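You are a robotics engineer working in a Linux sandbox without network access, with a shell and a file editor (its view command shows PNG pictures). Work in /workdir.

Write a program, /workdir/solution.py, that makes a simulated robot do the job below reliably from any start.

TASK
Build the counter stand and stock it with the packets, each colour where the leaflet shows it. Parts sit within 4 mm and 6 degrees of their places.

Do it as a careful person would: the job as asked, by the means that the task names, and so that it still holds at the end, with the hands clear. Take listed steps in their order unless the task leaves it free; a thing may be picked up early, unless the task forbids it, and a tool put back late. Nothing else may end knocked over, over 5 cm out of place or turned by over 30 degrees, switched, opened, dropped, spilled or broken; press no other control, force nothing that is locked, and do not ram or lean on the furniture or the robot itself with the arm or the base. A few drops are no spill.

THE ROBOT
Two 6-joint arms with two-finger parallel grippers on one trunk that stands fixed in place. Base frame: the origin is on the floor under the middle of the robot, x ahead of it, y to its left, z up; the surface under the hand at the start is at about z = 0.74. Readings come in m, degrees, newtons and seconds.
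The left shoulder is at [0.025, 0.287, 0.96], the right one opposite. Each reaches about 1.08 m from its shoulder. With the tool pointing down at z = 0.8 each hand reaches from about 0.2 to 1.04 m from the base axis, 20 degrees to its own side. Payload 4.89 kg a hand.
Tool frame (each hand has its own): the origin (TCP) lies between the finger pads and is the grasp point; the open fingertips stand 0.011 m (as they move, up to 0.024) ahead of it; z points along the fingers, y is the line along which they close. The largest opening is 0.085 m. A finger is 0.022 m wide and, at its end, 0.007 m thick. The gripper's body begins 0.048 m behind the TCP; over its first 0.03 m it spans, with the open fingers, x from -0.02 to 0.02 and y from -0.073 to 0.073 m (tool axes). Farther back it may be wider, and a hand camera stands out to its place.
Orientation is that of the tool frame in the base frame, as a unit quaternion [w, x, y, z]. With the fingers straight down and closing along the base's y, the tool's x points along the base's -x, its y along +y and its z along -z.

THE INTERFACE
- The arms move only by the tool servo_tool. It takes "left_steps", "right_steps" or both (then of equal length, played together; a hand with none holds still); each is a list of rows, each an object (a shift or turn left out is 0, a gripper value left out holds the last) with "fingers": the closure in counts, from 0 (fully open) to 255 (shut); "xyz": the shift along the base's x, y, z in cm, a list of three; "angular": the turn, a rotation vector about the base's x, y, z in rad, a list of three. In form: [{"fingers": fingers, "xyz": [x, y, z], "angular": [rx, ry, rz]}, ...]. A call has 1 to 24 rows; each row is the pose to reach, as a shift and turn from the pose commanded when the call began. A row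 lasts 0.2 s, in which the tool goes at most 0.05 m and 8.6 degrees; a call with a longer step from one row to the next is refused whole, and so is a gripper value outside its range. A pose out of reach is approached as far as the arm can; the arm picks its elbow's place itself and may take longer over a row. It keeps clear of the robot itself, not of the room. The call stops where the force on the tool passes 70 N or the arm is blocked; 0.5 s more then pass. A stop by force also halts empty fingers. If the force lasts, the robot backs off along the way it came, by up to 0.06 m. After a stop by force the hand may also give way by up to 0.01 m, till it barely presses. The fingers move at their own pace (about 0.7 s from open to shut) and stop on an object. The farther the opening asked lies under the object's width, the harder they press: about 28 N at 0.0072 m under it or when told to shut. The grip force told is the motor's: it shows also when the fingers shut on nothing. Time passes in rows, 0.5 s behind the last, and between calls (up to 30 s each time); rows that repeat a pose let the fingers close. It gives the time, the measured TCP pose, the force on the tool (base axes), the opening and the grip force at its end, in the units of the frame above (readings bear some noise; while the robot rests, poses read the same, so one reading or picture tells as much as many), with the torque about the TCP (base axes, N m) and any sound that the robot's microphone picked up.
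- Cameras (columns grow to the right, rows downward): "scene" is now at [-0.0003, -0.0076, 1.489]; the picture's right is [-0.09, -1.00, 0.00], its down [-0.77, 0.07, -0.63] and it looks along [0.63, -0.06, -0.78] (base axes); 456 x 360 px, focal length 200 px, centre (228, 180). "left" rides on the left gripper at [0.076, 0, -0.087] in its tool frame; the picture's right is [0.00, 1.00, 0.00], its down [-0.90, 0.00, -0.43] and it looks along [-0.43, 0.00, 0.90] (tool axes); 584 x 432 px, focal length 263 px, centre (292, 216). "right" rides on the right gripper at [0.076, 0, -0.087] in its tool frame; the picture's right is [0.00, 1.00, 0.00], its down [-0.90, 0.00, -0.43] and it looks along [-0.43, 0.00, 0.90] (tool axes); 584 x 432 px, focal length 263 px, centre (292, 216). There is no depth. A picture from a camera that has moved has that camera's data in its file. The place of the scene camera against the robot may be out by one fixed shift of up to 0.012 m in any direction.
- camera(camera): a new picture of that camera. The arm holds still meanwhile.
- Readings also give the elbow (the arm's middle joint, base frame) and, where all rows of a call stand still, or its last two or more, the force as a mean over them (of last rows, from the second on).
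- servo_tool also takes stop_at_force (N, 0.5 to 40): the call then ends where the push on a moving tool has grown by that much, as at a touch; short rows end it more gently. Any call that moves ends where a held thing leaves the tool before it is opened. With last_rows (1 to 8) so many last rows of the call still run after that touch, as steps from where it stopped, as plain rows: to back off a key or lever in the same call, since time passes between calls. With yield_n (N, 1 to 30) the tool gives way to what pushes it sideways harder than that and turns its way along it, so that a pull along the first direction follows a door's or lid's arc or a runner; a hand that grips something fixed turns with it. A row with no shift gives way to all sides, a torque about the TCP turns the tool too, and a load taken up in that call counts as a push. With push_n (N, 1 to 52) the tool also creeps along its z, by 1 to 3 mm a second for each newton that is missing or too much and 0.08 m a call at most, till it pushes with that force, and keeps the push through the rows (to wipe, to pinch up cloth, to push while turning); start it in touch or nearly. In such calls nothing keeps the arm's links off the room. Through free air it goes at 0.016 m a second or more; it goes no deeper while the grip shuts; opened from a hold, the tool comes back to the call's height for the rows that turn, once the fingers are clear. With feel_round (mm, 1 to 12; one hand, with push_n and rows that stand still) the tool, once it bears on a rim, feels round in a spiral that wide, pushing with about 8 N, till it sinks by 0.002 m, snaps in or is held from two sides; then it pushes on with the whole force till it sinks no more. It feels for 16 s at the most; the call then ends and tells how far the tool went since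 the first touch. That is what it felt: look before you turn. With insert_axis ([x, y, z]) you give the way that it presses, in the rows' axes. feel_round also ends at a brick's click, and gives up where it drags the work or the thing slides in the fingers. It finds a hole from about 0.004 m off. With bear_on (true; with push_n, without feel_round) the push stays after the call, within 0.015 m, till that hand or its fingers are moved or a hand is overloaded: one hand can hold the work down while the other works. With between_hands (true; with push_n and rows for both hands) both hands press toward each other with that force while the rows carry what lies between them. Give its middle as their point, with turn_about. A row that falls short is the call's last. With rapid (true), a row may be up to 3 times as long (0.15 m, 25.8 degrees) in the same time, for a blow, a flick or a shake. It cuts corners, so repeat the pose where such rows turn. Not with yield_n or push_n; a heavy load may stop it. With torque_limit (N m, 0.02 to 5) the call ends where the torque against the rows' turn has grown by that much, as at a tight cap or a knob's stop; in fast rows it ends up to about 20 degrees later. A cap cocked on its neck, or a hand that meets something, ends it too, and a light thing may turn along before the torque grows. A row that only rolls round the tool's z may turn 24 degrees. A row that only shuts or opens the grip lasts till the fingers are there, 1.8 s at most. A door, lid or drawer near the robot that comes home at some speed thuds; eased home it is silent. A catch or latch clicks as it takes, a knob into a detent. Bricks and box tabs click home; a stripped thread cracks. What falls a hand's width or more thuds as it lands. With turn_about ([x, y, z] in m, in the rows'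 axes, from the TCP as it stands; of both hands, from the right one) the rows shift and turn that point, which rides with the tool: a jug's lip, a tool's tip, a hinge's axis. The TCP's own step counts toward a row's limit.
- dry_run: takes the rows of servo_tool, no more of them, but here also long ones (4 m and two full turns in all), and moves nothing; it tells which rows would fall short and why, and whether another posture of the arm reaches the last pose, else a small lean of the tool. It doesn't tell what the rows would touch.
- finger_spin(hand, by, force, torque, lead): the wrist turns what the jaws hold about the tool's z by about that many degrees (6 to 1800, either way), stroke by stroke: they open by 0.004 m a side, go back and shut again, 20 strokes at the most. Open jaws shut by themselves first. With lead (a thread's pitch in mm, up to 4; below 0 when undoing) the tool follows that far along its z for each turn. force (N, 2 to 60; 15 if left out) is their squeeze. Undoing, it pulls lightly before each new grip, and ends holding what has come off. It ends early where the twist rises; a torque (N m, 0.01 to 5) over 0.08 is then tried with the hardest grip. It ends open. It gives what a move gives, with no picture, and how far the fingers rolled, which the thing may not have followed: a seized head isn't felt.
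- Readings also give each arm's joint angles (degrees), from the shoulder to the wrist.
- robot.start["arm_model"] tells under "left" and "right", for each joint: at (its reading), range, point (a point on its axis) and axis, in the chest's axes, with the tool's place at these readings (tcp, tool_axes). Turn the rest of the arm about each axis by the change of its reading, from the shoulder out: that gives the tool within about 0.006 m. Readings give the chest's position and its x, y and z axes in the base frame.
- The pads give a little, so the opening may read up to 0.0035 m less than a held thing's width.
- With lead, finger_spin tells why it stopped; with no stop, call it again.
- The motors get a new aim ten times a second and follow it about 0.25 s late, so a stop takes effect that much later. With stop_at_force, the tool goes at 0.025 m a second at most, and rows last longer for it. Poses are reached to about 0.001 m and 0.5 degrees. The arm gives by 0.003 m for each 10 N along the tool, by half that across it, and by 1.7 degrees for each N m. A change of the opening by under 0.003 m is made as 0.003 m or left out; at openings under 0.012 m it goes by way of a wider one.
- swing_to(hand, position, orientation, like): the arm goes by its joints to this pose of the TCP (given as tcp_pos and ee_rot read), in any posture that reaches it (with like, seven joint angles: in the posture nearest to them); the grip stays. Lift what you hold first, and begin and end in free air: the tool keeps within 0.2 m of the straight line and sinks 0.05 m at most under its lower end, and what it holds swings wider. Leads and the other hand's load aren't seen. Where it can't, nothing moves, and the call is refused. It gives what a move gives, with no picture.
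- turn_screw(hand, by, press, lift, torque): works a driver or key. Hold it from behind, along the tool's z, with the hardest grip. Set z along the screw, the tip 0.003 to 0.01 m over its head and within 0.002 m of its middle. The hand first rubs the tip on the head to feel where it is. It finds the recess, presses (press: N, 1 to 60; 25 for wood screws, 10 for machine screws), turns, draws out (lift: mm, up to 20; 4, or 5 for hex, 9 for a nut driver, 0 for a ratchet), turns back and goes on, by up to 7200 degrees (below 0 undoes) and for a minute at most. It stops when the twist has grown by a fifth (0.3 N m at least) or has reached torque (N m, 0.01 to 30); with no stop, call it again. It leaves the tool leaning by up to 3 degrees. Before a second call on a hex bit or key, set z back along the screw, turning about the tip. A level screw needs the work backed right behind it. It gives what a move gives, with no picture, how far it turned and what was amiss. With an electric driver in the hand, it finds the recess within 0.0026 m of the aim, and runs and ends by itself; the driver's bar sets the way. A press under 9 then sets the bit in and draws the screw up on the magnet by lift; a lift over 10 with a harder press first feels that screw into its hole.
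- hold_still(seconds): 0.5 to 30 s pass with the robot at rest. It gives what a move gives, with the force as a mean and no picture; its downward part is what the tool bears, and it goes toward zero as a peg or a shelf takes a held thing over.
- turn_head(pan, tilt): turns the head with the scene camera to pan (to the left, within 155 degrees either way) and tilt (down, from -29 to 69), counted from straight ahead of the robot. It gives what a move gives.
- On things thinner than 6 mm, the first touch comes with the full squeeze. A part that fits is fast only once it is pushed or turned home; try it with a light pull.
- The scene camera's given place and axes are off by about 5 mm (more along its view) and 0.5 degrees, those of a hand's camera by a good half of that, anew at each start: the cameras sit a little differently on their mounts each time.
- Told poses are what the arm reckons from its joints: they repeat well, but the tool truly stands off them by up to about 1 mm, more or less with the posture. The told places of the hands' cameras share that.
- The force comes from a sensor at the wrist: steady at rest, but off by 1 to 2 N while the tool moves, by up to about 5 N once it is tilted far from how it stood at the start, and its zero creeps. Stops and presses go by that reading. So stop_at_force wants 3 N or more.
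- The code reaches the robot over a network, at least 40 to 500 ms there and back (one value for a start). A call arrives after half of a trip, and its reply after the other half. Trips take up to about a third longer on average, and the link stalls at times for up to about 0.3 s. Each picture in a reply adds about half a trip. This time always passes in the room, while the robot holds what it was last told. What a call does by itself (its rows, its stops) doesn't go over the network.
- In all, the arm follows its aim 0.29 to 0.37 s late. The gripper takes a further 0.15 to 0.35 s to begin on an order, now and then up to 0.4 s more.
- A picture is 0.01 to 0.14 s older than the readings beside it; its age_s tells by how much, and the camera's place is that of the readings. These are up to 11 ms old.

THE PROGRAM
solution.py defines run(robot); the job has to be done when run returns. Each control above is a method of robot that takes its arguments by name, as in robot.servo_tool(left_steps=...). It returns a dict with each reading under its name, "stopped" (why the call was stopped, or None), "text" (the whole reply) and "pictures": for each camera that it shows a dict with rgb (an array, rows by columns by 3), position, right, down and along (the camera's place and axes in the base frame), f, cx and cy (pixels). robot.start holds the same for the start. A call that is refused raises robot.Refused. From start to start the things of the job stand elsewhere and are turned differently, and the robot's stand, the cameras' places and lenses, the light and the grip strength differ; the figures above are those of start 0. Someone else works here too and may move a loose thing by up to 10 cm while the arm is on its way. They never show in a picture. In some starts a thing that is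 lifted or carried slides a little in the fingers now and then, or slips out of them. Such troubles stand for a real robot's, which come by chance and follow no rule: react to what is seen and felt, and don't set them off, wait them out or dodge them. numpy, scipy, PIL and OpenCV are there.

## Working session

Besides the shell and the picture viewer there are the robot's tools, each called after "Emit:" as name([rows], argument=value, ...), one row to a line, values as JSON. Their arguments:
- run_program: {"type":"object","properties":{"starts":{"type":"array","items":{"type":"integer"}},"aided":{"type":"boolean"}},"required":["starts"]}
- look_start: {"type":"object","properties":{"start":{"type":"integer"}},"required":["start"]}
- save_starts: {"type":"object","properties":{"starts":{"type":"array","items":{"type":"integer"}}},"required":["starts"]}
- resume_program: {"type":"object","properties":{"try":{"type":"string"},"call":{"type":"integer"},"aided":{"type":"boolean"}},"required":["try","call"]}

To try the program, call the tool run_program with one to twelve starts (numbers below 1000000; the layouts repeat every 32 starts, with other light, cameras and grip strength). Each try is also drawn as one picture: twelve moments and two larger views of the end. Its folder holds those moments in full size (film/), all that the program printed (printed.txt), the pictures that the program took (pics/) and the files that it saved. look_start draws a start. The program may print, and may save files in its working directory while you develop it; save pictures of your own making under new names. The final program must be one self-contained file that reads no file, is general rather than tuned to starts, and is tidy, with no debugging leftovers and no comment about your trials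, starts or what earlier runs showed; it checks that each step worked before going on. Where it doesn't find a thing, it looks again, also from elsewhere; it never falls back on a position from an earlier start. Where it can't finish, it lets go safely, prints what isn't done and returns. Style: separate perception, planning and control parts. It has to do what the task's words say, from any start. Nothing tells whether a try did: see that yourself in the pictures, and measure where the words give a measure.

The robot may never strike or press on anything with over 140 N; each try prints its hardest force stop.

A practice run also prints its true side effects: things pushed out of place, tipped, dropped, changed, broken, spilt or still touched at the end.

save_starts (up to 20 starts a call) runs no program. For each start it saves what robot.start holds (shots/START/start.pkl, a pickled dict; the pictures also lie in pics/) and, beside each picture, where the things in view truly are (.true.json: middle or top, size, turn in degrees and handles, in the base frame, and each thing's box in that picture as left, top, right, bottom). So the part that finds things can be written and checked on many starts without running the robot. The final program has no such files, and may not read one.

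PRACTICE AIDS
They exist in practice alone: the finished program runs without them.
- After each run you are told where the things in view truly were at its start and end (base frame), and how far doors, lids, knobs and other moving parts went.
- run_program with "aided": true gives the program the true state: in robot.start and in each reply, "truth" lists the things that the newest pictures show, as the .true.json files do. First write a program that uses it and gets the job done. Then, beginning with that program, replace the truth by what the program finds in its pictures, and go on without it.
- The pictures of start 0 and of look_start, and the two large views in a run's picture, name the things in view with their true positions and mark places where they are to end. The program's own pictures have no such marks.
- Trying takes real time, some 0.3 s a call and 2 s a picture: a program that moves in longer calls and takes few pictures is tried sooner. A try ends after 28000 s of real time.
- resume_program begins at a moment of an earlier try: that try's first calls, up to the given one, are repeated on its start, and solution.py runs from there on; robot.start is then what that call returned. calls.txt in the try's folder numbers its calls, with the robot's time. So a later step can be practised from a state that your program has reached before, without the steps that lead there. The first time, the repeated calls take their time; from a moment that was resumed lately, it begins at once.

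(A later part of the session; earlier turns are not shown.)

```bash
cd /workdir; sed -n 2061,2531p solution.py
```

```text
    # Choosing and planning -------------------------------------------------------------

    def grip_serves(self, place):
        """Whether the hand holds a thing for the place in a grip that suits one of its seats; chooses that seat."""
        if self.hand.load is None or self.bound_for is not place:
            return False
        seats = sorted(self.seats(place), key=lambda seat: gap(seat, self.seat)[1])
        self.seat = next((seat for seat in seats if self.can_set(self.scene.base.pose @ seat)), None)
        return self.seat is not None

    def in_the_way(self, body, place):
        """Whether the part lies on the stand, or might lie anywhere."""
        return body.lost or self.scene.on_stand(body)

    def clear_away(self, place):
        """Takes what has fallen in the way, and belongs elsewhere, off the stand."""
        for body in list(self.scene.loose):
            home = next((other for other in self.vacant if other.shape is body.shape), None)
            for _ in range(3):
                if home is not None and body.shape is not place.shape and self.in_the_way(body, place):
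                    self.locate(body)
                    if self.adopt(body) or not self.in_the_way(body, place):
                        break
                    self.relay(body, home)

    def fetch(self, place):
        """Takes a loose thing in a grip that can bring it to the place, unless another place comes first after all."""
        self.move, body = None, self.choose(place)
        for _ in range(5):
            self.locate(body)
            if self.adopt(body) or place is not self.next_place():
                return
            with suppress(Misjudged):
                if move := self.plan(body, place):
                    self.take(move)
                    self.bound_for, self.seat = place, inverse(self.scene.base.pose) @ move.seat
                    return
                self.relay(body, place)
        raise Setback(f"no grip brings the {body.shape.name} to its place")

    def choose(self, place):
        """A thing that is in the way, or that has been in hand, or else one that can go straight to the place."""
        bodies = [body for body in self.scene.loose if body.shape is place.shape]
        known = [body for body in bodies if not body.lost]
        first = [body for body in bodies if self.in_the_way(body, place)]
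        first += [body for body in known if body is self.body and self.tries[place] < TRIES_IN_A_ROW]
        known.sort(key=lambda body: sum(move.body is body for move in self.failed))
        return next(chain(first, (body for body in known if self.plan(body, place) is not None), known, bodies))

    def locate(self, body):
        """Measures how the body lies, and looks for it if it isn't there. A post may have rolled under a shelf."""
        while (body.lost or not self.survey.examine(body)) and not self.survey.seek(body):
            if body.shape is not POST or not self.uncover():
                raise Setback(f"the {body.shape.name} was not found")

    def uncover(self):
        """Takes the top shelf off again, if there is an empty one; tells whether there was."""
        shelves = [place for place in SHELVES if place in self.scene.mounted]
        if not shelves or any(place.shape in PACKETS for place in self.scene.mounted):
            return False
        self.relay(self.scene.unmount(shelves[-1]), shelves[-1])
        return True

    def adopt(self, body):
        """Counts the body as mounted if it sits in a vacant place; tells whether it does."""
        pose = inverse(self.scene.base.pose) @ body.pose
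        for place in self.vacant:
            if place.shape is body.shape and place.holds(pose):
                self.scene.mount(place, body, pose)
                return True
        return False

    def seats(self, place):
        return place.seats()

    def ways(self, body, grasps, seats):
        spaces = self.crew.spaces_among(self.scene.bodies(body) + self.scene.cloths)
        for margin in self.margins:
            yield from moves(spaces, body, grasps, seats, margin, self.failed)

    def plan(self, body, place):
        seats = [self.scene.base.pose @ seat for seat in self.seats(place)]
        return next(self.ways(body, GRASPS[body.shape], seats), None)

    def stopover(self, body, grasps, seats, leads_on):
        """A move to one of these poses; if there is one, to a pose of the body for which leads_on() holds."""
        start, tried = body.pose, {}
        for move in list(islice(self.ways(body, grasps, seats), 3000)):
            if id(move.seat) not in tried:
                tried[id(move.seat)], body.pose = move, move.seat
                onward = leads_on()
                body.pose = start
                if onward:
                    return move
        return next(iter(tried.values()), None)

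    def relay(self, body, place):
        """Sets the body down on free table top or, if the fingers can't get round it, draws it along.

        Failing both, it uncovers the body, or at last lets the fingers come down on a cloth.
        """
        rests = self.scene.resting_places(body)
        if move := self.stopover(body, GRASPS[body.shape], rests, lambda: self.plan(body, place)):
            self.take(move)
            self.set_down(move.seat)
        elif move := self.stopover(body, touches(body), self.slides(body, place),
                                   lambda: any(self.ways(body, GRASPS[body.shape], rests))):
            self.drag(move)
        elif not (self.scene.on_stand(body) and self.uncover()):
            if not self.scene.cloths:
                raise Setback(f"the fingers can't get at the {body.shape.name}")
            self.scene.cloths = []
        self.move, self.failed = None, []

    def slides(self, body, place):
        stands = body.shape in HOLDERS and lean_of(body.pose) < 10
        spaces = [Space(bodies) for bodies in (self.scene.bodies(body), self.scene.cloths) if bodies]
        return [] if stands else slides(body, spaces, self.dragged)

    # Taking things ---------------------------------------------------------------------

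    @staticmethod
    def lose(body):
        body.lost = True
        raise Setback(f"the {body.shape.name} is not where it was")

    def approach(self, move):
        """Brings the fingers over the body; tells the tool's pose at it, and how far above that the tool is."""
        body, grasp = move.body, move.grasp
        self.move, self.body, self.hand, self.bound_for = move, body, self.crew.hand_of(move.arm), None
        rise = headroom(apply(body.pose, body.shape.skin), body.pose @ grasp.tool, grasp.opening)
        self.crew.travel(self.hand, backed_off(body.pose @ grasp.tool, rise), grasp.opening)
        self.confirm(body, self.crew.look(self.hand))
        tool = body.pose @ grasp.tool
        if gap(tool, self.hand.aim)[1] > 8:
            self.crew.travel(self.hand, backed_off(tool, rise))
        self.hand.go(backed_off(tool, rise))
        return tool, rise

    def confirm(self, body, view):
        """Makes sure, from right above it, that the body is still there."""
        fit({body: play_at_rest(body)}, [view], self.scene.bodies())
        if body.seen > 20 and body.matched < 0.35:
            self.lose(body)

    def take(self, move):
        tool, rise = self.approach(move)
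        hand, body, grasp = self.hand, move.body, move.grasp
        if hand.feel_through(tool, [*np.linspace(rise, 0, int(rise / 0.005) + 2)[1:], 0], 5, way_out(tool)):
            if hand.pose[2, 3] - tool[2, 3] > 0.002:
                hand.go(backed_off(tool, rise), pace=0.012)
                raise Setback(f"the fingers met something at the {body.shape.name}")
            hand.go(backed_off(hand.pose, tip_of(grasp.width) - tip_of(grasp.opening) + 0.0005))
        try:
            least_width = self.squeeze(body, grasp)
        except Setback:
            hand.set_opening(grasp.opening)
            hand.go(backed_off(tool, rise), pace=0.012)
            raise
        self.origin = body.pose
        hand.take_up(body, least_width)
        self.grip = body.pose
        if hand.feel_through(hand.aim, [*np.arange(0.005, 0.041, 0.005), 0.04], 20):
            self.let_go()
            body.pose = self.origin
            raise Setback(f"the {body.shape.name} sticks where it stands")

    def squeeze(self, body, grasp):
        """Closes the fingers on the body; tells the least opening that they can have with it between them."""
        return self.close_on(body, 0, grasp.width - 0.003, grasp.width + 0.004)

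    def close_on(self, body, opening, least_width, most_width):
        self.hand.set_opening(opening)
        if not least_width < self.hand.opening < most_width:
            raise Setback(f"the fingers missed the {body.shape.name}")
        return least_width

    def drag(self, move):
        tool, rise = self.approach(move)
        way = (move.seat - move.body.pose)[:3, 3]
        self.dragged.append((move.body.centre, way))
        if self.draw(tool, way, rise):
            move.body.pose = move.seat

    def draw(self, tool, way, rise):
        """Draws what lies under the shut fingertips along, pressing lightly; tells whether they met anything."""
        hand = self.hand
        hand.go(moved(tool, z=0.004), pace=0.008)
        touched = hand.feel_through(tool, np.r_[np.arange(3.5, -3, -0.5), np.arange(-3, -12, -0.8)] * MM, 3)
        if touched:
            pace = max(0.0012, np.linalg.norm(way) / 14)
            hand.play([hand.aim] * 4 + hand.way([moved(hand.aim, *way)] * 2, pace), push_n=4)
        with suppress(OutOfReach):
            hand.go(moved(hand.aim, z=rise), pace=0.012)
        return touched

    # Placing things --------------------------------------------------------------------

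    def tool_for(self, pose):
        """The tool's pose when what it holds has this pose."""
        return pose @ inverse(self.hand.load.pose)

    def can_set(self, pose):
        """Whether the hand, as it now grips, has the reach and the room to set what it holds in this pose."""
        hand, tool = self.hand, self.tool_for(pose)
        space = Space(self.scene.bodies(hand.load), self.crew.tools)
        reached = hand.arm.reaches([tool, moved(tool, z=0.04)], 0.003)
        return reached and space.clearance(hand.arm.spheres(tool, hand.opening)) > -0.005

    def goal_for(self, pose):
        if not self.can_set(pose):
            raise Setback(f"the {self.hand.load.shape.name} has slid too far in the fingers")
        return self.tool_for(pose)

    def halting_height(self, goal, hover):
        """How far over the goal the held part would still be clear if it had slid in the fingers on its way."""
        hand, space = self.hand, Space(self.scene.bodies(self.hand.load), self.crew.tools)
        skin = apply(goal @ hand.load.pose, hand.load.shape.skin)
        heights = [z for z in np.arange(hover, 0.13, 0.01) if hand.arm.reaches(moved(goal, z=z), 0.008)] or [hover]
        return next((z for z in heights if space.room_for(skin + z * UP) > 0.04), heights[-1])

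    def line_up(self, target, depth):
        """Brings the held thing right over the pose that target() tells, with the other hand watching.

        How far a post has swung between the pads shows only to the other hand.
        """
        hand, other, base = self.hand, self.crew.other(self.hand), self.scene.base
        body, hover = hand.load, depth + 0.009
        body.pose = self.grip
        if body.shape is not POST:
            self.measure([hand])
        self.crew.withdraw(hand)
        goal = self.goal_for(target())
        height = self.halting_height(goal, hover)
        self.crew.travel(hand, moved(goal, z=max(height, hover + 0.011)))
        hand.go(moved(goal, z=height), pace=0.01)
        watching = self.crew.face(other, *self.watch(apply(moved(target(), z=hover), body.shape.skin)),
                                  coming=[goal, moved(goal, z=0.09)])
        for _ in range(6):
            self.measure([hand, other] if watching else [hand])
            if base.seen > 200 and base.matched < 0.4:
                self.lose(base)
            goal = self.goal_for(target())
            distance, angle = gap(hand.pose @ body.pose, moved(goal, z=hover) @ body.pose)
            hand.go(*(moved(goal, z=z) for z in sorted({height, hover}, reverse=True)), pace=0.008)
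            height = hover
            if distance < 0.002 and angle < 1:
                return

    def watch(self, skin):
        """What the other hand is to see, and from where: facing the held part's broad side."""
        closing = np.degrees(np.arctan2(self.hand.pose[1, 1], self.hand.pose[0, 1]))
        heading = closing if self.hand.load.shape is POST else broad_side(skin)
        return skin[skin[:, 2] <= np.median(skin[:, 2])][::3], 0.27, heading, 55, 180

    def measure(self, hands):
        """Fits the held thing, and the stand, to what these hands see. The pads keep it to their plane."""
        body, planned, views = self.hand.load, self.move.grasp.tool, [self.crew.look(hand) for hand in hands]
        body.pose = twist(untwist(body.pose @ planned) * (1, 0, 1, 0, 1, 0)) @ inverse(planned)
        options = dict(reaches=(9, 7, 5, 3, 2, 2), sway=TWO_HANDED, anchor=views[0])
        fit_widely(body, play_in_grip(body), views, self.scene.bodies(), **options)
        fit({body: play_in_grip(body)} | self.scene.stand(), views, self.scene.bodies(), **options)
        if len(views) > 1 and body.matched > 0.75:
            self.grip = body.pose

    def lower(self, pose, depth):
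        """Lowers the held thing toward this pose, feeling about for the way in if it lands on a rim."""
        hand, goal = self.hand, self.tool_for(pose)
        for dx, dy in FEELING:
            spot = moved(goal, dx, dy)
            if dx or dy:
                hand.play([moved(hand.aim, z=0.003), moved(spot, z=hand.aim[2, 3] - goal[2, 3] + 0.003)])
            heights = [*np.arange(hand.aim[2, 3] - goal[2, 3], depth + 0.003, -0.0025),
                       *(depth + np.arange(2, -4, -1) * MM), *np.arange(depth - 0.005, -0.003, -0.002)]
            hand.feel_through(spot, heights, 4)
            if hand.pose[2, 3] - goal[2, 3] < depth - 0.003:
                return spot
        raise Setback("it missed its seat")

    def set_in(self, pose, depth):
        """Lowers the part into its seat and presses it home."""
        hand, goal = self.hand, self.lower(pose, depth)
        hand.feel_through(goal, np.arange(hand.pose[2, 3] - goal[2, 3], -0.01, -0.0015), 18)
        if hand.pose[2, 3] - goal[2, 3] > depth / 2:
            raise Setback("it did not go home")
        hand.play([hand.pose] * 2)

    def let_go(self):
        """Opens the fingers and lifts them clear."""
        hand, body, opening = self.hand, self.hand.give_up(), self.move.grasp.opening
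        rise = headroom(apply(body.pose, body.shape.skin), hand.aim, opening)
        hand.set_opening(opening)
        hand.go(backed_off(hand.aim, rise), pace=0.02)

    def leave(self, place):
        """Lets go, and makes sure that the thing sits in its place."""
        body, pose = self.hand.load, self.scene.target(place, self.seat)
        self.let_go()
        self.scene.mount(place, body, moved(pose, z=place.pose[2, 3] - pose[2, 3]))
        views = [self.crew.look(hand) for hand in (self.hand, self.crew.other(self.hand))]
        fit(self.scene.stand() | {body: play_in_seat(body)}, views, self.scene.bodies(),
            sway=TWO_HANDED, anchor=views[0])
        if not self.scene.sits(place):
            self.survey.check_stand()
        if not self.scene.sits(place):
            self.scene.unmount(place).lost = body.matched < 0.6
            raise Setback("it does not sit right")

    def set_down(self, rest):
        """Lays the held thing down in this pose."""
        body = self.hand.load
        self.line_up(lambda: rest, 0.022)
        self.lower(rest, 0.008)
        self.let_go()
        body.pose = rest

    def unload(self):
        """Lays what the hand holds back where it came from, or else lowers it as it is onto free table top."""
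        hand, body = self.hand, self.hand.load
        if body is not None:
            with suppress(Setback):
                self.set_down(self.origin)
        if hand.load is not None:
            with suppress(Setback):
                self.crew.withdraw(hand)
                for tool, spot in product((hand.aim, DOWN), self.scene.free_spots(body)):
                    middle = apply(tool @ body.pose, body.shape.middle)
                    if self.crew.try_travel(hand, moved(tool, *np.r_[spot, TABLE + 0.13] - middle)):
                        break
                hand.feel_through(hand.aim, -np.arange(0.003, 0.4, 0.003), 4)
            if hand.load is not None:
                self.let_go()
            body.lost = True


# =====================================================================================
# The job, third part: stocking the stand.
# =====================================================================================

class Stocker(Builder):
    """Takes a packet lightly by two edges of its film, and lets it into its pocket from the walls' height."""

    margins = (0.0015,)

    def __init__(self, crew, survey):
        super().__init__(crew, survey)
        self.misjudged = Counter()

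    def next_place(self):
        """Puts a pocket that gives trouble off until the others are filled."""
        return min(self.vacant, key=lambda place: self.tries[place] // TRIES_IN_A_ROW)

    def in_the_way(self, body, place):
        """Whether the packet lies over the pocket."""
        return not body.lost and np.abs(self.way_home(body, place)).max() < 0.04

    def way_home(self, body, place):
        return (self.scene.base.pose @ place.pose - body.lying)[:3, 3]

    def seats(self, place):
        return [moved(seat, z=place.depth - 0.001) for seat in place.seats()]

    def slides(self, body, place):
        """A packet that hangs on the wall of its pocket is drawn into it."""
        if self.in_the_way(body, place):
            return [moved(body.pose, *self.way_home(body, place)[:2])]
        return super().slides(body, place)

    def confirm(self, body, view):
        start = body.pose
        fit({body: sigmas(3, 3, 0.1)}, [view])
        if body.seen > 20 and body.matched < 0.4 or gap(start, body.pose)[0] > 0.007:
            self.lose(body)
        body.pose = body.pose @ turn("z", film_yaw(body, self.survey.close_ups + [view]))

    def squeeze(self, body, grasp):
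        """The film is 2 mm longer one way than the other, which the opening tells and the pictures don't."""
        least_width = self.close_on(body, 0.052, 0.054, 0.063)
        if (self.hand.opening > 0.059) != (grasp.width > 0.059) and self.misjudged[body] < 2:
            self.misjudged[body] += 1
            body.pose = body.pose @ turn("z", 90)
            raise Misjudged(f"the {body.shape.name} lies crosswise")
        return least_width

    def tool_for(self, pose):
        """Allows for a slide across the fingers only: their tips have to stay above the pocket's walls."""
        held = inverse(self.move.grasp.tool)
        slide = (inverse(held) @ self.hand.load.pose)[:3, 3] * (1, 1, 0)
        return pose @ inverse(held @ shift(*slide))

    def halting_height(self, goal, hover):
        return hover

    def line_up(self, target, depth):
        super().line_up(target, 0.01)

    def watch(self, skin):
        return skin[::8], 0.3, 55 * self.hand.side, 45, 360

    def set_in(self, pose, depth):
        hand, goal = self.hand, self.tool_for(pose)
        hand.feel_through(goal, [*np.arange(hand.pose[2, 3] - goal[2, 3], 0, -0.0025)[1:], 0, 0], 3.5)
        if hand.pose[2, 3] - goal[2, 3] > 0.005:
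            raise Setback("it met something above its pocket")

    def let_go(self):
        """Eases the fingers apart by degrees, so that the packet drops straight."""
        for slack in (-0.002, 0.0015):
            self.hand.set_opening(self.move.grasp.width + slack)
        super().let_go()

    def off_middle(self, tolerance):
        """The pockets whose packets lie farther than that from their middles."""
        return [place for place in self.places if place in self.scene.mounted
                and np.linalg.norm(self.way_home(self.scene.mounted[place], place)[:2]) > tolerance]

    def even_out(self):
        """Checks the stand, and draws the packets that have dropped off their pockets' middles to those."""
        self.review()
        for tolerance in (0.002, 0.0025, 0.003):
            places = self.off_middle(tolerance)
            for place in places:
                try:
                    self.centre(place)
                except Setback as setback:
                    print(f"{place.name}: {setback}")
                    self.recover(start_over=False)
            if places:
                self.review()

    def centre(self, place):
        body = self.scene.mounted[place]
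        way = self.way_home(body, place) * (1, 1, 0)
        options = islice(self.ways(body, touches(body), [moved(body.lying, *way)]), 12)
        move = min(options, key=lambda move: move.arm is not self.hand.arm, default=None)
        if move is None:
            raise Setback("the fingertips can't get at it")
        self.hand, tool = self.crew.hand_of(move.arm), body.lying @ move.grasp.tool
        self.crew.travel(self.hand, moved(tool, z=0.025), 0)
        if self.draw(tool, way, 0.025):
            body.pose = inverse(self.scene.base.pose) @ move.seat


# =====================================================================================
# The job as a whole.
# =====================================================================================

def run(robot):
    scene = Scene()
    crew = Crew(robot, scene)
    survey = Survey(crew)
    builder, stocker = Builder(crew, survey), Stocker(crew, survey)
    stock = None
    try:
        survey.carry_out()
        for _ in range(3):
            if not builder.work_through(ASSEMBLY):
                break
            stock = stock or survey.read_leaflet()
            stocker.work_through(stock)
            stocker.even_out()
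            if len(scene.mounted) == len(ASSEMBLY) + len(stock):
                break
        for hand in crew.hands:
            crew.park(hand)
    except Setback as setback:
        print(f"Stopped: {setback}.")
    undone = [place.name for place in (*ASSEMBLY, *(stock or ())) if place not in scene.mounted]
    undone += [f"centring the {place.name}" for place in stocker.off_middle(0.004)] if stock else ["packets"]
    print("Not done: " + ", ".join(undone) if undone else "The stand is built and stocked.")
```

```bash
cd /workdir; mkdir -p dev/bak29; cp dev/p[0-9]_*.py dev/bak29/; cp solution.py dev/bak29/solution_clean.py; md5sum solution.py
```

```text
084ea58cb731b0b42316a07661fbeb70  solution.py
```

Emit:
run_program(starts=[5310,5311,5312,5313,5314,5315,5316,5317,5318,5319,5320,5321], aided=false)

```text
start 5310: the program ran to its end; ended at 1188 s after 583 calls; force stops 0; side effects: none; picture: runs/041_start5310/film.png
truly, at the start (base frame, m): stand base middle [0.705, -0.165, 0.761], turned -90.0 degrees; stepped side middle [0.66, 0.287, 0.791], turned -90.0 degrees; pocket shelf middle [0.72, 0.163, 0.751], turned 0.0 degrees; sign post middle [0.81, 0.287, 0.81], turned -90.0 degrees; stepped side middle [0.66, 0.247, 0.791], turned -90.0 degrees; pocket shelf middle [0.72, 0.06, 0.751], turned 0.0 degrees; sign post middle [0.81, 0.247, 0.81], turned -90.0 degrees; header sign middle [0.855, -0.465, 0.774], turned -90.0 degrees; shop packet middle [0.615, -0.55, 0.753], turned -95.0 degrees; shop packet middle [0.779, -0.38, 0.753], turned -90.0 degrees; shop packet middle [0.532, -0.379, 0.749], turned -10.0 degrees; shop packet middle [0.697, -0.55, 0.753], turned -95.0 degrees; shop packet middle [0.493, -0.565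, 0.749], turned 167.0 degrees; shop packet middle [0.697, -0.465, 0.753], turned -85.0 degrees; shop packet middle [0.779, -0.55, 0.753], turned -95.0 degrees; shop packet middle [0.671, -0.364, 0.753], turned -24.0 degrees
truly, at the end (base frame, m): stand base middle [0.705, -0.165, 0.761], turned -90.0 degrees; stepped side middle [0.728, -0.048, 0.79], turned -90.0 degrees; pocket shelf middle [0.768, -0.165, 0.831], turned -90.0 degrees; sign post middle [0.825, -0.08, 0.82], turned -90.0 degrees; stepped side middle [0.729, -0.282, 0.79], turned -90.0 degrees; pocket shelf middle [0.689, -0.164, 0.796], turned -90.0 degrees; sign post middle [0.825, -0.25, 0.82], turned -90.0 degrees; header sign middle [0.824, -0.165, 0.899], turned -90.0 degrees; shop packet middle [0.689, -0.163, 0.802], turned -91.0 degrees; shop packet middle [0.766, -0.235, 0.837], turned -92.0 degrees; shop packet middle [0.61, -0.095, 0.763], turned -90.0 degrees; shop packet middle [0.767, -0.162, 0.837], turned -90.0 degrees; shop packet middle [0.611, -0.234, 0.763], turned -90.0 degrees; shop packet middle [0.689, -0.233, 0.802], turned -92.0 degrees; shop packet middle [0.766, -0.093, 0.837], turned -91.0 degrees; shop packet middle [0.689, -0.096, 0.802], turned -90.0 degrees
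The stand is built and stocked.

start 5311: the program ran to its end; ended at 901 s after 505 calls; force stops 0; side effects: none; picture: runs/041_start5311/film.png
truly, at the start (base frame, m): stand base middle [0.705, -0.115, 0.761], turned -90.0 degrees; stepped side middle [0.696, 0.341, 0.791], turned -93.0 degrees; pocket shelf middle [0.75, 0.214, 0.751], turned -3.0 degrees; sign post middle [0.846, 0.333, 0.81], turned -93.0 degrees; stepped side middle [0.694, 0.301, 0.791], turned -93.0 degrees; pocket shelf middle [0.744, 0.111, 0.751], turned -3.0 degrees; sign post middle [0.844, 0.293, 0.81], turned -93.0 degrees; header sign middle [0.855, -0.415, 0.774], turned -90.0 degrees; shop packet middle [0.417, -0.43, 0.749], turned 85.0 degrees; shop packet middle [0.779, -0.33, 0.753], turned -90.0 degrees; shop packet middle [0.514, -0.441, 0.749], turned 146.0 degrees; shop packet middle [0.697, -0.5, 0.753], turned -95.0 degrees; shop packet middle [0.511, -0.336, 0.749], turned 97.0 degrees; shop packet middle [0.697, -0.415, 0.753], turned -85.0 degrees; shop packet middle [0.779, -0.5, 0.753], turned -95.0 degrees; shop packet middle [0.671, -0.324, 0.753], turned -157.0 degrees
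truly, at the end (base frame, m): stand base middle [0.705, -0.115, 0.761], turned -90.0 degrees; stepped side middle [0.728, 0.002, 0.79], turned -90.0 degrees; pocket shelf middle [0.767, -0.115, 0.831], turned -90.0 degrees; sign post middle [0.825, -0.03, 0.82], turned -90.0 degrees; stepped side middle [0.729, -0.232, 0.79], turned -90.0 degrees; pocket shelf middle [0.689, -0.115, 0.796], turned -90.0 degrees; sign post middle [0.825, -0.2, 0.82], turned -91.0 degrees; header sign middle [0.825, -0.114, 0.899], turned -90.0 degrees; shop packet middle [0.612, -0.186, 0.763], turned 91.0 degrees; shop packet middle [0.766, -0.184, 0.837], turned -91.0 degrees; shop packet middle [0.69, -0.115, 0.802], turned 90.0 degrees; shop packet middle [0.765, -0.114, 0.837], turned -91.0 degrees; shop packet middle [0.611, -0.046, 0.763], turned 89.0 degrees; shop packet middle [0.688, -0.184, 0.802], turned -92.0 degrees; shop packet middle [0.767, -0.044, 0.837], turned -88.0 degrees; shop packet middle [0.689, -0.044, 0.802], turned -91.0 degrees
The stand is built and stocked.

start 5312: the program ran to its end; ended at 920 s after 523 calls; force stops 0; side effects: none; picture: runs/041_start5312/film.png
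truly, at the start (base frame, m): stand base middle [0.655, -0.115, 0.761], turned -90.0 degrees; stepped side middle [0.629, 0.339, 0.791], turned -93.0 degrees; pocket shelf middle [0.682, 0.211, 0.751], turned -3.0 degrees; sign post middle [0.779, 0.33, 0.81], turned -93.0 degrees; stepped side middle [0.627, 0.299, 0.791], turned -93.0 degrees; pocket shelf middle [0.676, 0.108, 0.751], turned -3.0 degrees; sign post middle [0.777, 0.29, 0.81], turned -93.0 degrees; header sign middle [0.805, -0.415, 0.774], turned -90.0 degrees; shop packet middle [0.566, -0.396, 0.753], turned -75.0 degrees; shop packet middle [0.729, -0.329, 0.753], turned -90.0 degrees; shop packet middle [0.386, -0.392, 0.749], turned -100.0 degrees; shop packet middle [0.647, -0.499, 0.753], turned -95.0 degrees; shop packet middle [0.479, -0.327, 0.749], turned -1.0 degrees; shop packet middle [0.647, -0.414, 0.753], turned -85.0 degrees; shop packet middle [0.729, -0.499, 0.753], turned -95.0 degrees; shop packet middle [0.647, -0.329, 0.753], turned -90.0 degrees
truly, at the end (base frame, m): stand base middle [0.655, -0.115, 0.761], turned -90.0 degrees; stepped side middle [0.678, 0.002, 0.79], turned -90.0 degrees; pocket shelf middle [0.717, -0.115, 0.831], turned -90.0 degrees; sign post middle [0.775, -0.029, 0.82], turned -90.0 degrees; stepped side middle [0.679, -0.232, 0.79], turned -90.0 degrees; pocket shelf middle [0.64, -0.115, 0.796], turned -90.0 degrees; sign post middle [0.775, -0.199, 0.82], turned -90.0 degrees; header sign middle [0.775, -0.114, 0.899], turned -90.0 degrees; shop packet middle [0.638, -0.115, 0.802], turned -90.0 degrees; shop packet middle [0.718, -0.183, 0.837], turned -89.0 degrees; shop packet middle [0.561, -0.185, 0.763], turned -90.0 degrees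; shop packet middle [0.639, -0.043, 0.802], turned -91.0 degrees; shop packet middle [0.56, -0.044, 0.763], turned -91.0 degrees; shop packet middle [0.717, -0.114, 0.837], turned -92.0 degrees; shop packet middle [0.716, -0.043, 0.837], turned -91.0 degrees; shop packet middle [0.639, -0.184, 0.802], turned -92.0 degrees
The stand is built and stocked.

start 5313: the program ran to its end; ended at 1105 s after 555 calls; force stops 0; side effects: none; picture: runs/041_start5313/film.png
truly, at the start (base frame, m): stand base middle [0.663, -0.065, 0.761], turned -88.0 degrees; stepped side middle [0.613, 0.382, 0.791], turned -89.0 degrees; pocket shelf middle [0.674, 0.258, 0.751], turned 1.0 degrees; sign post middle [0.763, 0.383, 0.81], turned -89.0 degrees; stepped side middle [0.614, 0.342, 0.791], turned -89.0 degrees; pocket shelf middle [0.675, 0.155, 0.751], turned 1.0 degrees; sign post middle [0.764, 0.343, 0.81], turned -89.0 degrees; header sign middle [0.805, -0.365, 0.774], turned -90.0 degrees; shop packet middle [0.486, -0.47, 0.749], turned -180.0 degrees; shop packet middle [0.729, -0.28, 0.753], turned -90.0 degrees; shop packet middle [0.565, -0.365, 0.753], turned -85.0 degrees; shop packet middle [0.647, -0.45, 0.753], turned -95.0 degrees; shop packet middle [0.481, -0.379, 0.75], turned 25.0 degrees; shop packet middle [0.647, -0.365, 0.753], turned -85.0 degrees; shop packet middle [0.729, -0.45, 0.753], turned -95.0 degrees; shop packet middle [0.647, -0.28, 0.753], turned -90.0 degrees
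truly, at the end (base frame, m): stand base middle [0.663, -0.065, 0.761], turned -88.0 degrees; stepped side middle [0.683, 0.052, 0.79], turned -88.0 degrees; pocket shelf middle [0.725, -0.063, 0.831], turned -88.0 degrees; sign post middle [0.78, 0.024, 0.82], turned -88.0 degrees; stepped side middle [0.689, -0.181, 0.79], turned -89.0 degrees; pocket shelf middle [0.647, -0.065, 0.796], turned -89.0 degrees; sign post middle [0.785, -0.146, 0.82], turned -87.0 degrees; header sign middle [0.782, -0.061, 0.899], turned -88.0 degrees; shop packet middle [0.571, -0.138, 0.763], turned 91.0 degrees; shop packet middle [0.726, -0.132, 0.837], turned -89.0 degrees; shop packet middle [0.647, -0.065, 0.802], turned -89.0 degrees; shop packet middle [0.725, -0.062, 0.837], turned -85.0 degrees; shop packet middle [0.567, 0.002, 0.763], turned 95.0 degrees; shop packet middle [0.649, -0.135, 0.802], turned -88.0 degrees; shop packet middle [0.722, 0.008, 0.837], turned -87.0 degrees; shop packet middle [0.646, 0.005, 0.802], turned -90.0 degrees
pink packet at the front left: the fingers met something at the pink packet
The stand is built and stocked.

start 5314: the program ran to its end; ended at 1005 s after 531 calls; force stops 0; side effects: none; picture: runs/041_start5314/film.png
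truly, at the start (base frame, m): stand base middle [0.717, -0.114, 0.761], turned -95.0 degrees; stepped side middle [0.671, 0.34, 0.791], turned -92.0 degrees; pocket shelf middle [0.727, 0.214, 0.751], turned -2.0 degrees; sign post middle [0.821, 0.335, 0.81], turned -92.0 degrees; stepped side middle [0.669, 0.3, 0.791], turned -92.0 degrees; pocket shelf middle [0.723, 0.112, 0.751], turned -2.0 degrees; sign post middle [0.819, 0.295, 0.81], turned -92.0 degrees; header sign middle [0.855, -0.415, 0.774], turned -90.0 degrees; shop packet middle [0.469, -0.331, 0.749], turned 105.0 degrees; shop packet middle [0.779, -0.329, 0.753], turned -90.0 degrees; shop packet middle [0.611, -0.327, 0.753], turned -28.0 degrees; shop packet middle [0.697, -0.499, 0.753], turned -95.0 degrees; shop packet middle [0.489, -0.517, 0.749], turned -32.0 degrees; shop packet middle [0.697, -0.414, 0.753], turned -85.0 degrees; shop packet middle [0.779, -0.499, 0.753], turned -95.0 degrees; shop packet middle [0.697, -0.329, 0.753], turned -90.0 degrees
truly, at the end (base frame, m): stand base middle [0.717, -0.114, 0.761], turned -95.0 degrees; stepped side middle [0.75, 0.0, 0.79], turned -95.0 degrees; pocket shelf middle [0.779, -0.12, 0.831], turned -95.0 degrees; sign post middle [0.844, -0.04, 0.82], turned -95.0 degrees; stepped side middle [0.73, -0.233, 0.79], turned -95.0 degrees; pocket shelf middle [0.702, -0.113, 0.796], turned -95.0 degrees; sign post middle [0.829, -0.209, 0.82], turned -125.0 degrees; header sign middle [0.836, -0.124, 0.899], turned -95.0 degrees; shop packet middle [0.618, -0.176, 0.763], turned 86.0 degrees; shop packet middle [0.774, -0.188, 0.837], turned -92.0 degrees; shop packet middle [0.629, -0.037, 0.763], turned -6.0 degrees; shop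 packet middle [0.779, -0.118, 0.837], turned -96.0 degrees; shop packet middle [0.7, -0.111, 0.802], turned -95.0 degrees; shop packet middle [0.695, -0.181, 0.802], turned -96.0 degrees; shop packet middle [0.785, -0.048, 0.837], turned -92.0 degrees; shop packet middle [0.707, -0.042, 0.802], turned -95.0 degrees
The stand is built and stocked.

start 5315: the program ran to its end; ended at 1039 s after 509 calls; force stops 0; side effects: none; picture: runs/041_start5315/film.png
truly, at the start (base frame, m): stand base middle [0.755, -0.015, 0.761], turned -90.0 degrees; stepped side middle [0.722, 0.429, 0.791], turned -92.0 degrees; pocket shelf middle [0.778, 0.304, 0.751], turned -2.0 degrees; sign post middle [0.872, 0.425, 0.81], turned -92.0 degrees; stepped side middle [0.721, 0.389, 0.791], turned -92.0 degrees; pocket shelf middle [0.775, 0.201, 0.751], turned -2.0 degrees; sign post middle [0.871, 0.385, 0.81], turned -92.0 degrees; header sign middle [0.905, -0.315, 0.774], turned -90.0 degrees; shop packet middle [0.665, -0.4, 0.753], turned -95.0 degrees; shop packet middle [0.829, -0.23, 0.753], turned -90.0 degrees; shop packet middle [0.583, -0.238, 0.751], turned 134.0 degrees; shop packet middle [0.747, -0.4, 0.753], turned -95.0 degrees; shop packet middle [0.541, -0.384, 0.749], turned 122.0 degrees; shop packet middle [0.747, -0.315, 0.753], turned -85.0 degrees; shop packet middle [0.829, -0.4, 0.753], turned -95.0 degrees; shop packet middle [0.747, -0.23, 0.753], turned -90.0 degrees
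truly, at the end (base frame, m): stand base middle [0.755, -0.015, 0.761], turned -90.0 degrees; stepped side middle [0.778, 0.102, 0.79], turned -90.0 degrees; pocket shelf middle [0.817, -0.015, 0.831], turned -90.0 degrees; sign post middle [0.875, 0.07, 0.82], turned -90.0 degrees; stepped side middle [0.778, -0.132, 0.79], turned -90.0 degrees; pocket shelf middle [0.739, -0.015, 0.796], turned -90.0 degrees; sign post middle [0.875, -0.1, 0.82], turned -90.0 degrees; header sign middle [0.874, -0.014, 0.899], turned -90.0 degrees; shop packet middle [0.661, 0.056, 0.763], turned -90.0 degrees; shop packet middle [0.816, -0.085, 0.837], turned -87.0 degrees; shop packet middle [0.739, -0.016, 0.802], turned 89.0 degrees; shop packet middle [0.74, 0.056, 0.802], turned -90.0 degrees; shop packet middle [0.661, -0.085, 0.763], turned 91.0 degrees; shop packet middle [0.816, -0.014, 0.837], turned -89.0 degrees; shop packet middle [0.661, -0.015, 0.763], turned -91.0 degrees; shop packet middle [0.739, -0.084, 0.802], turned -88.0 degrees
pink packet at the middle centre: the fingers met something at the pink packet
The stand is built and stocked.

start 5316: the program ran to its end; ended at 913 s after 491 calls; force stops 0; side effects: none; picture: runs/041_start5316/film.png
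truly, at the start (base frame, m): stand base middle [0.615, -0.066, 0.761], turned -88.0 degrees; stepped side middle [0.572, 0.387, 0.791], turned -93.0 degrees; pocket shelf middle [0.627, 0.261, 0.751], turned -3.0 degrees; sign post middle [0.722, 0.381, 0.81], turned -93.0 degrees; stepped side middle [0.57, 0.347, 0.791], turned -93.0 degrees; pocket shelf middle [0.622, 0.158, 0.751], turned -3.0 degrees; sign post middle [0.72, 0.341, 0.81], turned -93.0 degrees; header sign middle [0.755, -0.365, 0.774], turned -90.0 degrees; shop packet middle [0.515, -0.45, 0.753], turned -95.0 degrees; shop packet middle [0.679, -0.28, 0.753], turned -90.0 degrees; shop packet middle [0.405, -0.286, 0.749], turned -21.0 degrees; shop packet middle [0.597, -0.45, 0.753], turned -95.0 degrees; shop packet middle [0.499, -0.351, 0.753], turned 58.0 degrees; shop packet middle [0.597, -0.365, 0.753], turned -85.0 degrees; shop packet middle [0.679, -0.45, 0.753], turned -95.0 degrees; shop packet middle [0.597, -0.28, 0.753], turned -90.0 degrees
truly, at the end (base frame, m): stand base middle [0.616, -0.066, 0.761], turned -88.0 degrees; stepped side middle [0.634, 0.052, 0.79], turned -88.0 degrees; pocket shelf middle [0.678, -0.064, 0.831], turned -88.0 degrees; sign post middle [0.732, 0.024, 0.82], turned -89.0 degrees; stepped side middle [0.643, -0.182, 0.79], turned -88.0 degrees; pocket shelf middle [0.6, -0.067, 0.796], turned -88.0 degrees; sign post middle [0.739, -0.146, 0.82], turned -87.0 degrees; header sign middle [0.734, -0.061, 0.899], turned -88.0 degrees; shop packet middle [0.524, -0.138, 0.763], turned -88.0 degrees; shop packet middle [0.679, -0.131, 0.837], turned -90.0 degrees; shop packet middle [0.519, 0.001, 0.763], turned -87.0 degrees; shop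 packet middle [0.596, 0.005, 0.802], turned -89.0 degrees; shop packet middle [0.6, -0.067, 0.802], turned 92.0 degrees; shop packet middle [0.602, -0.134, 0.802], turned -89.0 degrees; shop packet middle [0.675, 0.006, 0.837], turned -90.0 degrees; shop packet middle [0.677, -0.062, 0.837], turned -88.0 degrees
The stand is built and stocked.

start 5317: the program ran to its end; ended at 1072 s after 552 calls; force stops 0; side effects: none; picture: runs/041_start5317/film.png
truly, at the start (base frame, m): stand base middle [0.612, -0.025, 0.761], turned -92.0 degrees; stepped side middle [0.56, 0.437, 0.791], turned -90.0 degrees; pocket shelf middle [0.62, 0.313, 0.751], turned 0.0 degrees; sign post middle [0.71, 0.437, 0.81], turned -90.0 degrees; stepped side middle [0.56, 0.397, 0.791], turned -90.0 degrees; pocket shelf middle [0.62, 0.21, 0.751], turned 0.0 degrees; sign post middle [0.71, 0.397, 0.81], turned -90.0 degrees; header sign middle [0.755, -0.315, 0.774], turned -90.0 degrees; shop packet middle [0.362, -0.438, 0.749], turned 83.0 degrees; shop packet middle [0.679, -0.23, 0.753], turned -90.0 degrees; shop packet middle [0.519, -0.376, 0.753], turned -86.0 degrees; shop packet middle [0.597, -0.4, 0.753], turned -95.0 degrees; shop packet middle [0.432, -0.255, 0.75], turned 139.0 degrees; shop packet middle [0.597, -0.315, 0.753], turned -85.0 degrees; shop packet middle [0.679, -0.4, 0.753], turned -95.0 degrees; shop packet middle [0.597, -0.23, 0.753], turned -90.0 degrees
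truly, at the end (base frame, m): stand base middle [0.612, -0.025, 0.761], turned -92.0 degrees; stepped side middle [0.639, 0.091, 0.79], turned -92.0 degrees; pocket shelf middle [0.673, -0.027, 0.831], turned -92.0 degrees; sign post middle [0.735, 0.056, 0.82], turned -93.0 degrees; stepped side middle [0.63, -0.143, 0.79], turned -92.0 degrees; pocket shelf middle [0.596, -0.024, 0.796], turned -92.0 degrees; sign post middle [0.729, -0.115, 0.82], turned -92.0 degrees; header sign middle [0.732, -0.029, 0.899], turned -92.0 degrees; shop packet middle [0.517, -0.091, 0.763], turned 88.0 degrees; shop packet middle [0.669, -0.096, 0.837], turned -91.0 degrees; shop packet middle [0.595, -0.024, 0.802], turned -93.0 degrees; shop packet middle [0.599, 0.046, 0.802], turned -92.0 degrees; shop packet middle [0.522, 0.048, 0.763], turned 87.0 degrees; shop packet middle [0.674, -0.027, 0.837], turned -93.0 degrees; shop packet middle [0.676, 0.044, 0.837], turned -93.0 degrees; shop packet middle [0.593, -0.093, 0.802], turned -92.0 degrees
pink packet at the front left: the fingers met something at the pink packet
pink packet at the front left: the fingers met something at the pink packet
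pink packet at the front left: the fingers met something at the pink packet
The stand is built and stocked.

start 5318: the program ran to its end; ended at 1039 s after 582 calls; force stops 0; side effects: none; picture: runs/041_start5318/film.png
truly, at the start (base frame, m): stand base middle [0.755, -0.165, 0.761], turned -90.0 degrees; stepped side middle [0.743, 0.289, 0.791], turned -94.0 degrees; pocket shelf middle [0.794, 0.16, 0.751], turned -4.0 degrees; sign post middle [0.893, 0.277, 0.81], turned -94.0 degrees; stepped side middle [0.74, 0.249, 0.791], turned -94.0 degrees; pocket shelf middle [0.786, 0.058, 0.751], turned -4.0 degrees; sign post middle [0.89, 0.237, 0.81], turned -94.0 degrees; header sign middle [0.905, -0.465, 0.774], turned -90.0 degrees; shop packet middle [0.551, -0.512, 0.749], turned -97.0 degrees; shop packet middle [0.829, -0.38, 0.753], turned -90.0 degrees; shop packet middle [0.584, -0.378, 0.75], turned 15.0 degrees; shop packet middle [0.747, -0.55, 0.753], turned -95.0 degrees; shop packet middle [0.665, -0.38, 0.753], turned -90.0 degrees; shop packet middle [0.747, -0.465, 0.753], turned -85.0 degrees; shop packet middle [0.829, -0.55, 0.753], turned -95.0 degrees; shop packet middle [0.747, -0.38, 0.753], turned -90.0 degrees
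truly, at the end (base frame, m): stand base middle [0.755, -0.165, 0.761], turned -90.0 degrees; stepped side middle [0.778, -0.048, 0.79], turned -90.0 degrees; pocket shelf middle [0.816, -0.165, 0.831], turned -90.0 degrees; sign post middle [0.875, -0.08, 0.82], turned -90.0 degrees; stepped side middle [0.778, -0.282, 0.79], turned -90.0 degrees; pocket shelf middle [0.739, -0.164, 0.796], turned -90.0 degrees; sign post middle [0.875, -0.25, 0.82], turned -90.0 degrees; header sign middle [0.874, -0.165, 0.899], turned -90.0 degrees; shop packet middle [0.661, -0.094, 0.763], turned -91.0 degrees; shop packet middle [0.817, -0.234, 0.837], turned -91.0 degrees; shop packet middle [0.661, -0.234, 0.763], turned -90.0 degrees; shop packet middle [0.739, -0.096, 0.802], turned -90.0 degrees; shop packet middle [0.738, -0.164, 0.802], turned -89.0 degrees; shop packet middle [0.816, -0.164, 0.837], turned -90.0 degrees; shop packet middle [0.816, -0.094, 0.837], turned -91.0 degrees; shop packet middle [0.739, -0.233, 0.802], turned -89.0 degrees
The stand is built and stocked.

start 5319: the program ran to its end; ended at 1071 s after 605 calls; force stops 0; side effects: none; picture: runs/041_start5319/film.png
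truly, at the start (base frame, m): stand base middle [0.655, -0.065, 0.761], turned -90.0 degrees; stepped side middle [0.622, 0.393, 0.791], turned -91.0 degrees; pocket shelf middle [0.68, 0.268, 0.751], turned -1.0 degrees; sign post middle [0.772, 0.391, 0.81], turned -91.0 degrees; stepped side middle [0.621, 0.353, 0.791], turned -91.0 degrees; pocket shelf middle [0.678, 0.165, 0.751], turned -1.0 degrees; sign post middle [0.771, 0.351, 0.81], turned -91.0 degrees; header sign middle [0.805, -0.365, 0.774], turned -90.0 degrees; shop packet middle [0.424, -0.396, 0.749], turned -81.0 degrees; shop packet middle [0.729, -0.28, 0.753], turned -90.0 degrees; shop packet middle [0.431, -0.311, 0.749], turned -9.0 degrees; shop packet middle [0.647, -0.45, 0.753], turned -95.0 degrees; shop packet middle [0.555, -0.276, 0.753], turned -16.0 degrees; shop packet middle [0.647, -0.365, 0.753], turned -85.0 degrees; shop packet middle [0.729, -0.45, 0.753], turned -95.0 degrees; shop packet middle [0.647, -0.28, 0.753], turned -90.0 degrees
truly, at the end (base frame, m): stand base middle [0.655, -0.065, 0.761], turned -90.0 degrees; stepped side middle [0.678, 0.052, 0.79], turned -90.0 degrees; pocket shelf middle [0.717, -0.065, 0.831], turned -90.0 degrees; sign post middle [0.775, 0.02, 0.82], turned -89.0 degrees; stepped side middle [0.678, -0.182, 0.79], turned -90.0 degrees; pocket shelf middle [0.639, -0.065, 0.796], turned -90.0 degrees; sign post middle [0.775, -0.15, 0.82], turned -116.0 degrees; header sign middle [0.774, -0.064, 0.899], turned -90.0 degrees; shop packet middle [0.56, -0.135, 0.763], turned -90.0 degrees; shop packet middle [0.717, -0.133, 0.837], turned -91.0 degrees; shop packet middle [0.639, -0.063, 0.802], turned -89.0 degrees; shop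 packet middle [0.717, -0.062, 0.837], turned -88.0 degrees; shop packet middle [0.561, 0.006, 0.763], turned -90.0 degrees; shop packet middle [0.639, -0.133, 0.802], turned -88.0 degrees; shop packet middle [0.561, -0.064, 0.763], turned -90.0 degrees; shop packet middle [0.639, 0.007, 0.802], turned -90.0 degrees
lower shelf: the shelf slipped out of the left hand
The stand is built and stocked.

start 5320: the program ran to its end; ended at 1277 s after 644 calls; force stops 0; side effects: none; picture: runs/041_start5320/film.png
truly, at the start (base frame, m): stand base middle [0.805, 0.048, 0.761], turned -90.0 degrees; stepped side middle [0.76, 0.487, 0.791], turned -90.0 degrees; pocket shelf middle [0.82, 0.363, 0.751], turned 0.0 degrees; stepped side middle [0.76, 0.447, 0.791], turned -90.0 degrees; pocket shelf middle [0.842, 0.256, 0.751], turned 2.0 degrees; sign post middle [0.91, 0.447, 0.81], turned -90.0 degrees; header sign middle [0.955, -0.265, 0.774], turned -90.0 degrees; shop packet middle [0.509, -0.215, 0.749], turned -142.0 degrees; shop packet middle [0.879, -0.18, 0.753], turned -90.0 degrees; shop packet middle [0.712, -0.284, 0.753], turned -97.0 degrees; shop packet middle [0.797, -0.35, 0.753], turned -95.0 degrees; shop packet middle [0.674, -0.429, 0.75], turned -178.0 degrees; shop packet middle [0.797, -0.265, 0.753], turned -85.0 degrees; shop packet middle [0.879, -0.35, 0.753], turned -95.0 degrees; shop packet middle [0.797, -0.18, 0.753], turned -90.0 degrees; shop packet middle [0.879, -0.265, 0.753], turned -85.0 degrees
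truly, at the end (base frame, m): stand base middle [0.805, 0.048, 0.761], turned -90.0 degrees; stepped side middle [0.827, 0.165, 0.79], turned -90.0 degrees; pocket shelf middle [0.867, 0.048, 0.831], turned 90.0 degrees; sign post middle [0.925, 0.134, 0.82], turned -90.0 degrees; stepped side middle [0.828, -0.069, 0.79], turned -90.0 degrees; pocket shelf middle [0.789, 0.049, 0.796], turned -90.0 degrees; sign post middle [0.925, -0.037, 0.82], turned -90.0 degrees; header sign middle [0.924, 0.049, 0.899], turned -90.0 degrees; shop packet middle [0.71, -0.02, 0.763], turned -89.0 degrees; shop packet middle [0.867, -0.022, 0.837], turned -92.0 degrees; shop packet middle [0.789, 0.048, 0.802], turned -94.0 degrees; shop packet middle [0.788, 0.116, 0.802], turned -90.0 degrees; shop packet middle [0.71, 0.118, 0.763], turned -85.0 degrees; shop packet middle [0.868, 0.046, 0.837], turned -91.0 degrees; shop packet middle [0.868, 0.121, 0.837], turned -89.0 degrees; shop packet middle [0.788, -0.019, 0.802], turned -91.0 degrees
upper shelf: the shelf slipped out of the left hand
The stand is built and stocked.

start 5321: the program ran to its end; ended at 1158 s after 560 calls; force stops 0; side effects: none; picture: runs/041_start5321/film.png
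truly, at the start (base frame, m): stand base middle [0.768, -0.216, 0.761], turned -94.0 degrees; stepped side middle [0.71, 0.237, 0.791], turned -90.0 degrees; pocket shelf middle [0.77, 0.113, 0.751], turned 0.0 degrees; sign post middle [0.86, 0.237, 0.81], turned -90.0 degrees; stepped side middle [0.71, 0.197, 0.791], turned -90.0 degrees; pocket shelf middle [0.77, 0.01, 0.751], turned 0.0 degrees; sign post middle [0.86, 0.197, 0.81], turned -90.0 degrees; header sign middle [0.905, -0.515, 0.774], turned -90.0 degrees; shop packet middle [0.665, -0.6, 0.753], turned -95.0 degrees; shop packet middle [0.829, -0.43, 0.753], turned -90.0 degrees; shop packet middle [0.665, -0.485, 0.753], turned 4.0 degrees; shop packet middle [0.747, -0.6, 0.753], turned -95.0 degrees; shop packet middle [0.553, -0.458, 0.749], turned 163.0 degrees; shop packet middle [0.751, -0.525, 0.753], turned -1.0 degrees; shop packet middle [0.829, -0.6, 0.753], turned -95.0 degrees; shop packet middle [0.747, -0.43, 0.753], turned -90.0 degrees
truly, at the end (base frame, m): stand base middle [0.768, -0.216, 0.761], turned -94.0 degrees; stepped side middle [0.799, -0.101, 0.79], turned -94.0 degrees; pocket shelf middle [0.83, -0.22, 0.831], turned -94.0 degrees; sign post middle [0.893, -0.139, 0.82], turned -94.0 degrees; stepped side middle [0.783, -0.334, 0.79], turned -94.0 degrees; pocket shelf middle [0.752, -0.215, 0.796], turned -94.0 degrees; sign post middle [0.881, -0.309, 0.82], turned -94.0 degrees; header sign middle [0.887, -0.225, 0.899], turned -94.0 degrees; shop packet middle [0.753, -0.213, 0.802], turned -96.0 degrees; shop packet middle [0.823, -0.288, 0.837], turned -93.0 degrees; shop packet middle [0.67, -0.28, 0.763], turned 85.0 degrees; shop packet middle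 [0.757, -0.145, 0.802], turned -94.0 degrees; shop packet middle [0.678, -0.14, 0.763], turned 87.0 degrees; shop packet middle [0.83, -0.22, 0.837], turned 86.0 degrees; shop packet middle [0.834, -0.147, 0.837], turned -93.0 degrees; shop packet middle [0.745, -0.283, 0.802], turned -94.0 degrees
The stand is built and stocked.
```

```bash
cd /workdir/dev; cat t_fin.py; python3 t_fin.py 041; ls ../runs/041_start5314 | head; ls ../runs/041_start5314/film | head -20
```

```text
import glob,cv2,sys,numpy as np
ims=[]
for d in sorted(glob.glob('/workdir/runs/%s*'%sys.argv[1])):
    f=sorted(glob.glob(d+'/pics/*.png'),key=lambda s:int(s.split('/')[-1].split('_')[0]))[-1]
    im=cv2.imread(f)[::-1,::-1][40:400,92:492].copy(); im=cv2.resize(im,None,fx=.8,fy=.8,interpolation=cv2.INTER_AREA)
    cv2.putText(im,d.split('start')[-1],(3,14),0,.5,(0,255,255)); ims.append(im)
c=5 if len(ims)<=10 else 6
h,w=ims[0].shape[:2]; M=np.zeros((h*((len(ims)+c-1)//c),w*c,3),np.uint8)
for i,im in enumerate(ims): M[i//c*h:i//c*h+h,i%c*w:i%c*w+w]=im
cv2.imwrite('/workdir/dev/a.png',M)
calls.txt
film
film.png
pics
printed.txt
solution.py
00_0s.png
01_39s.png
02_78s.png
03_120s.png
04_176s.png
05_253s.png
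06_319s.png
07_442s.png
08_608s.png
09_792s.png
10_879s.png
11_1005s.png
```

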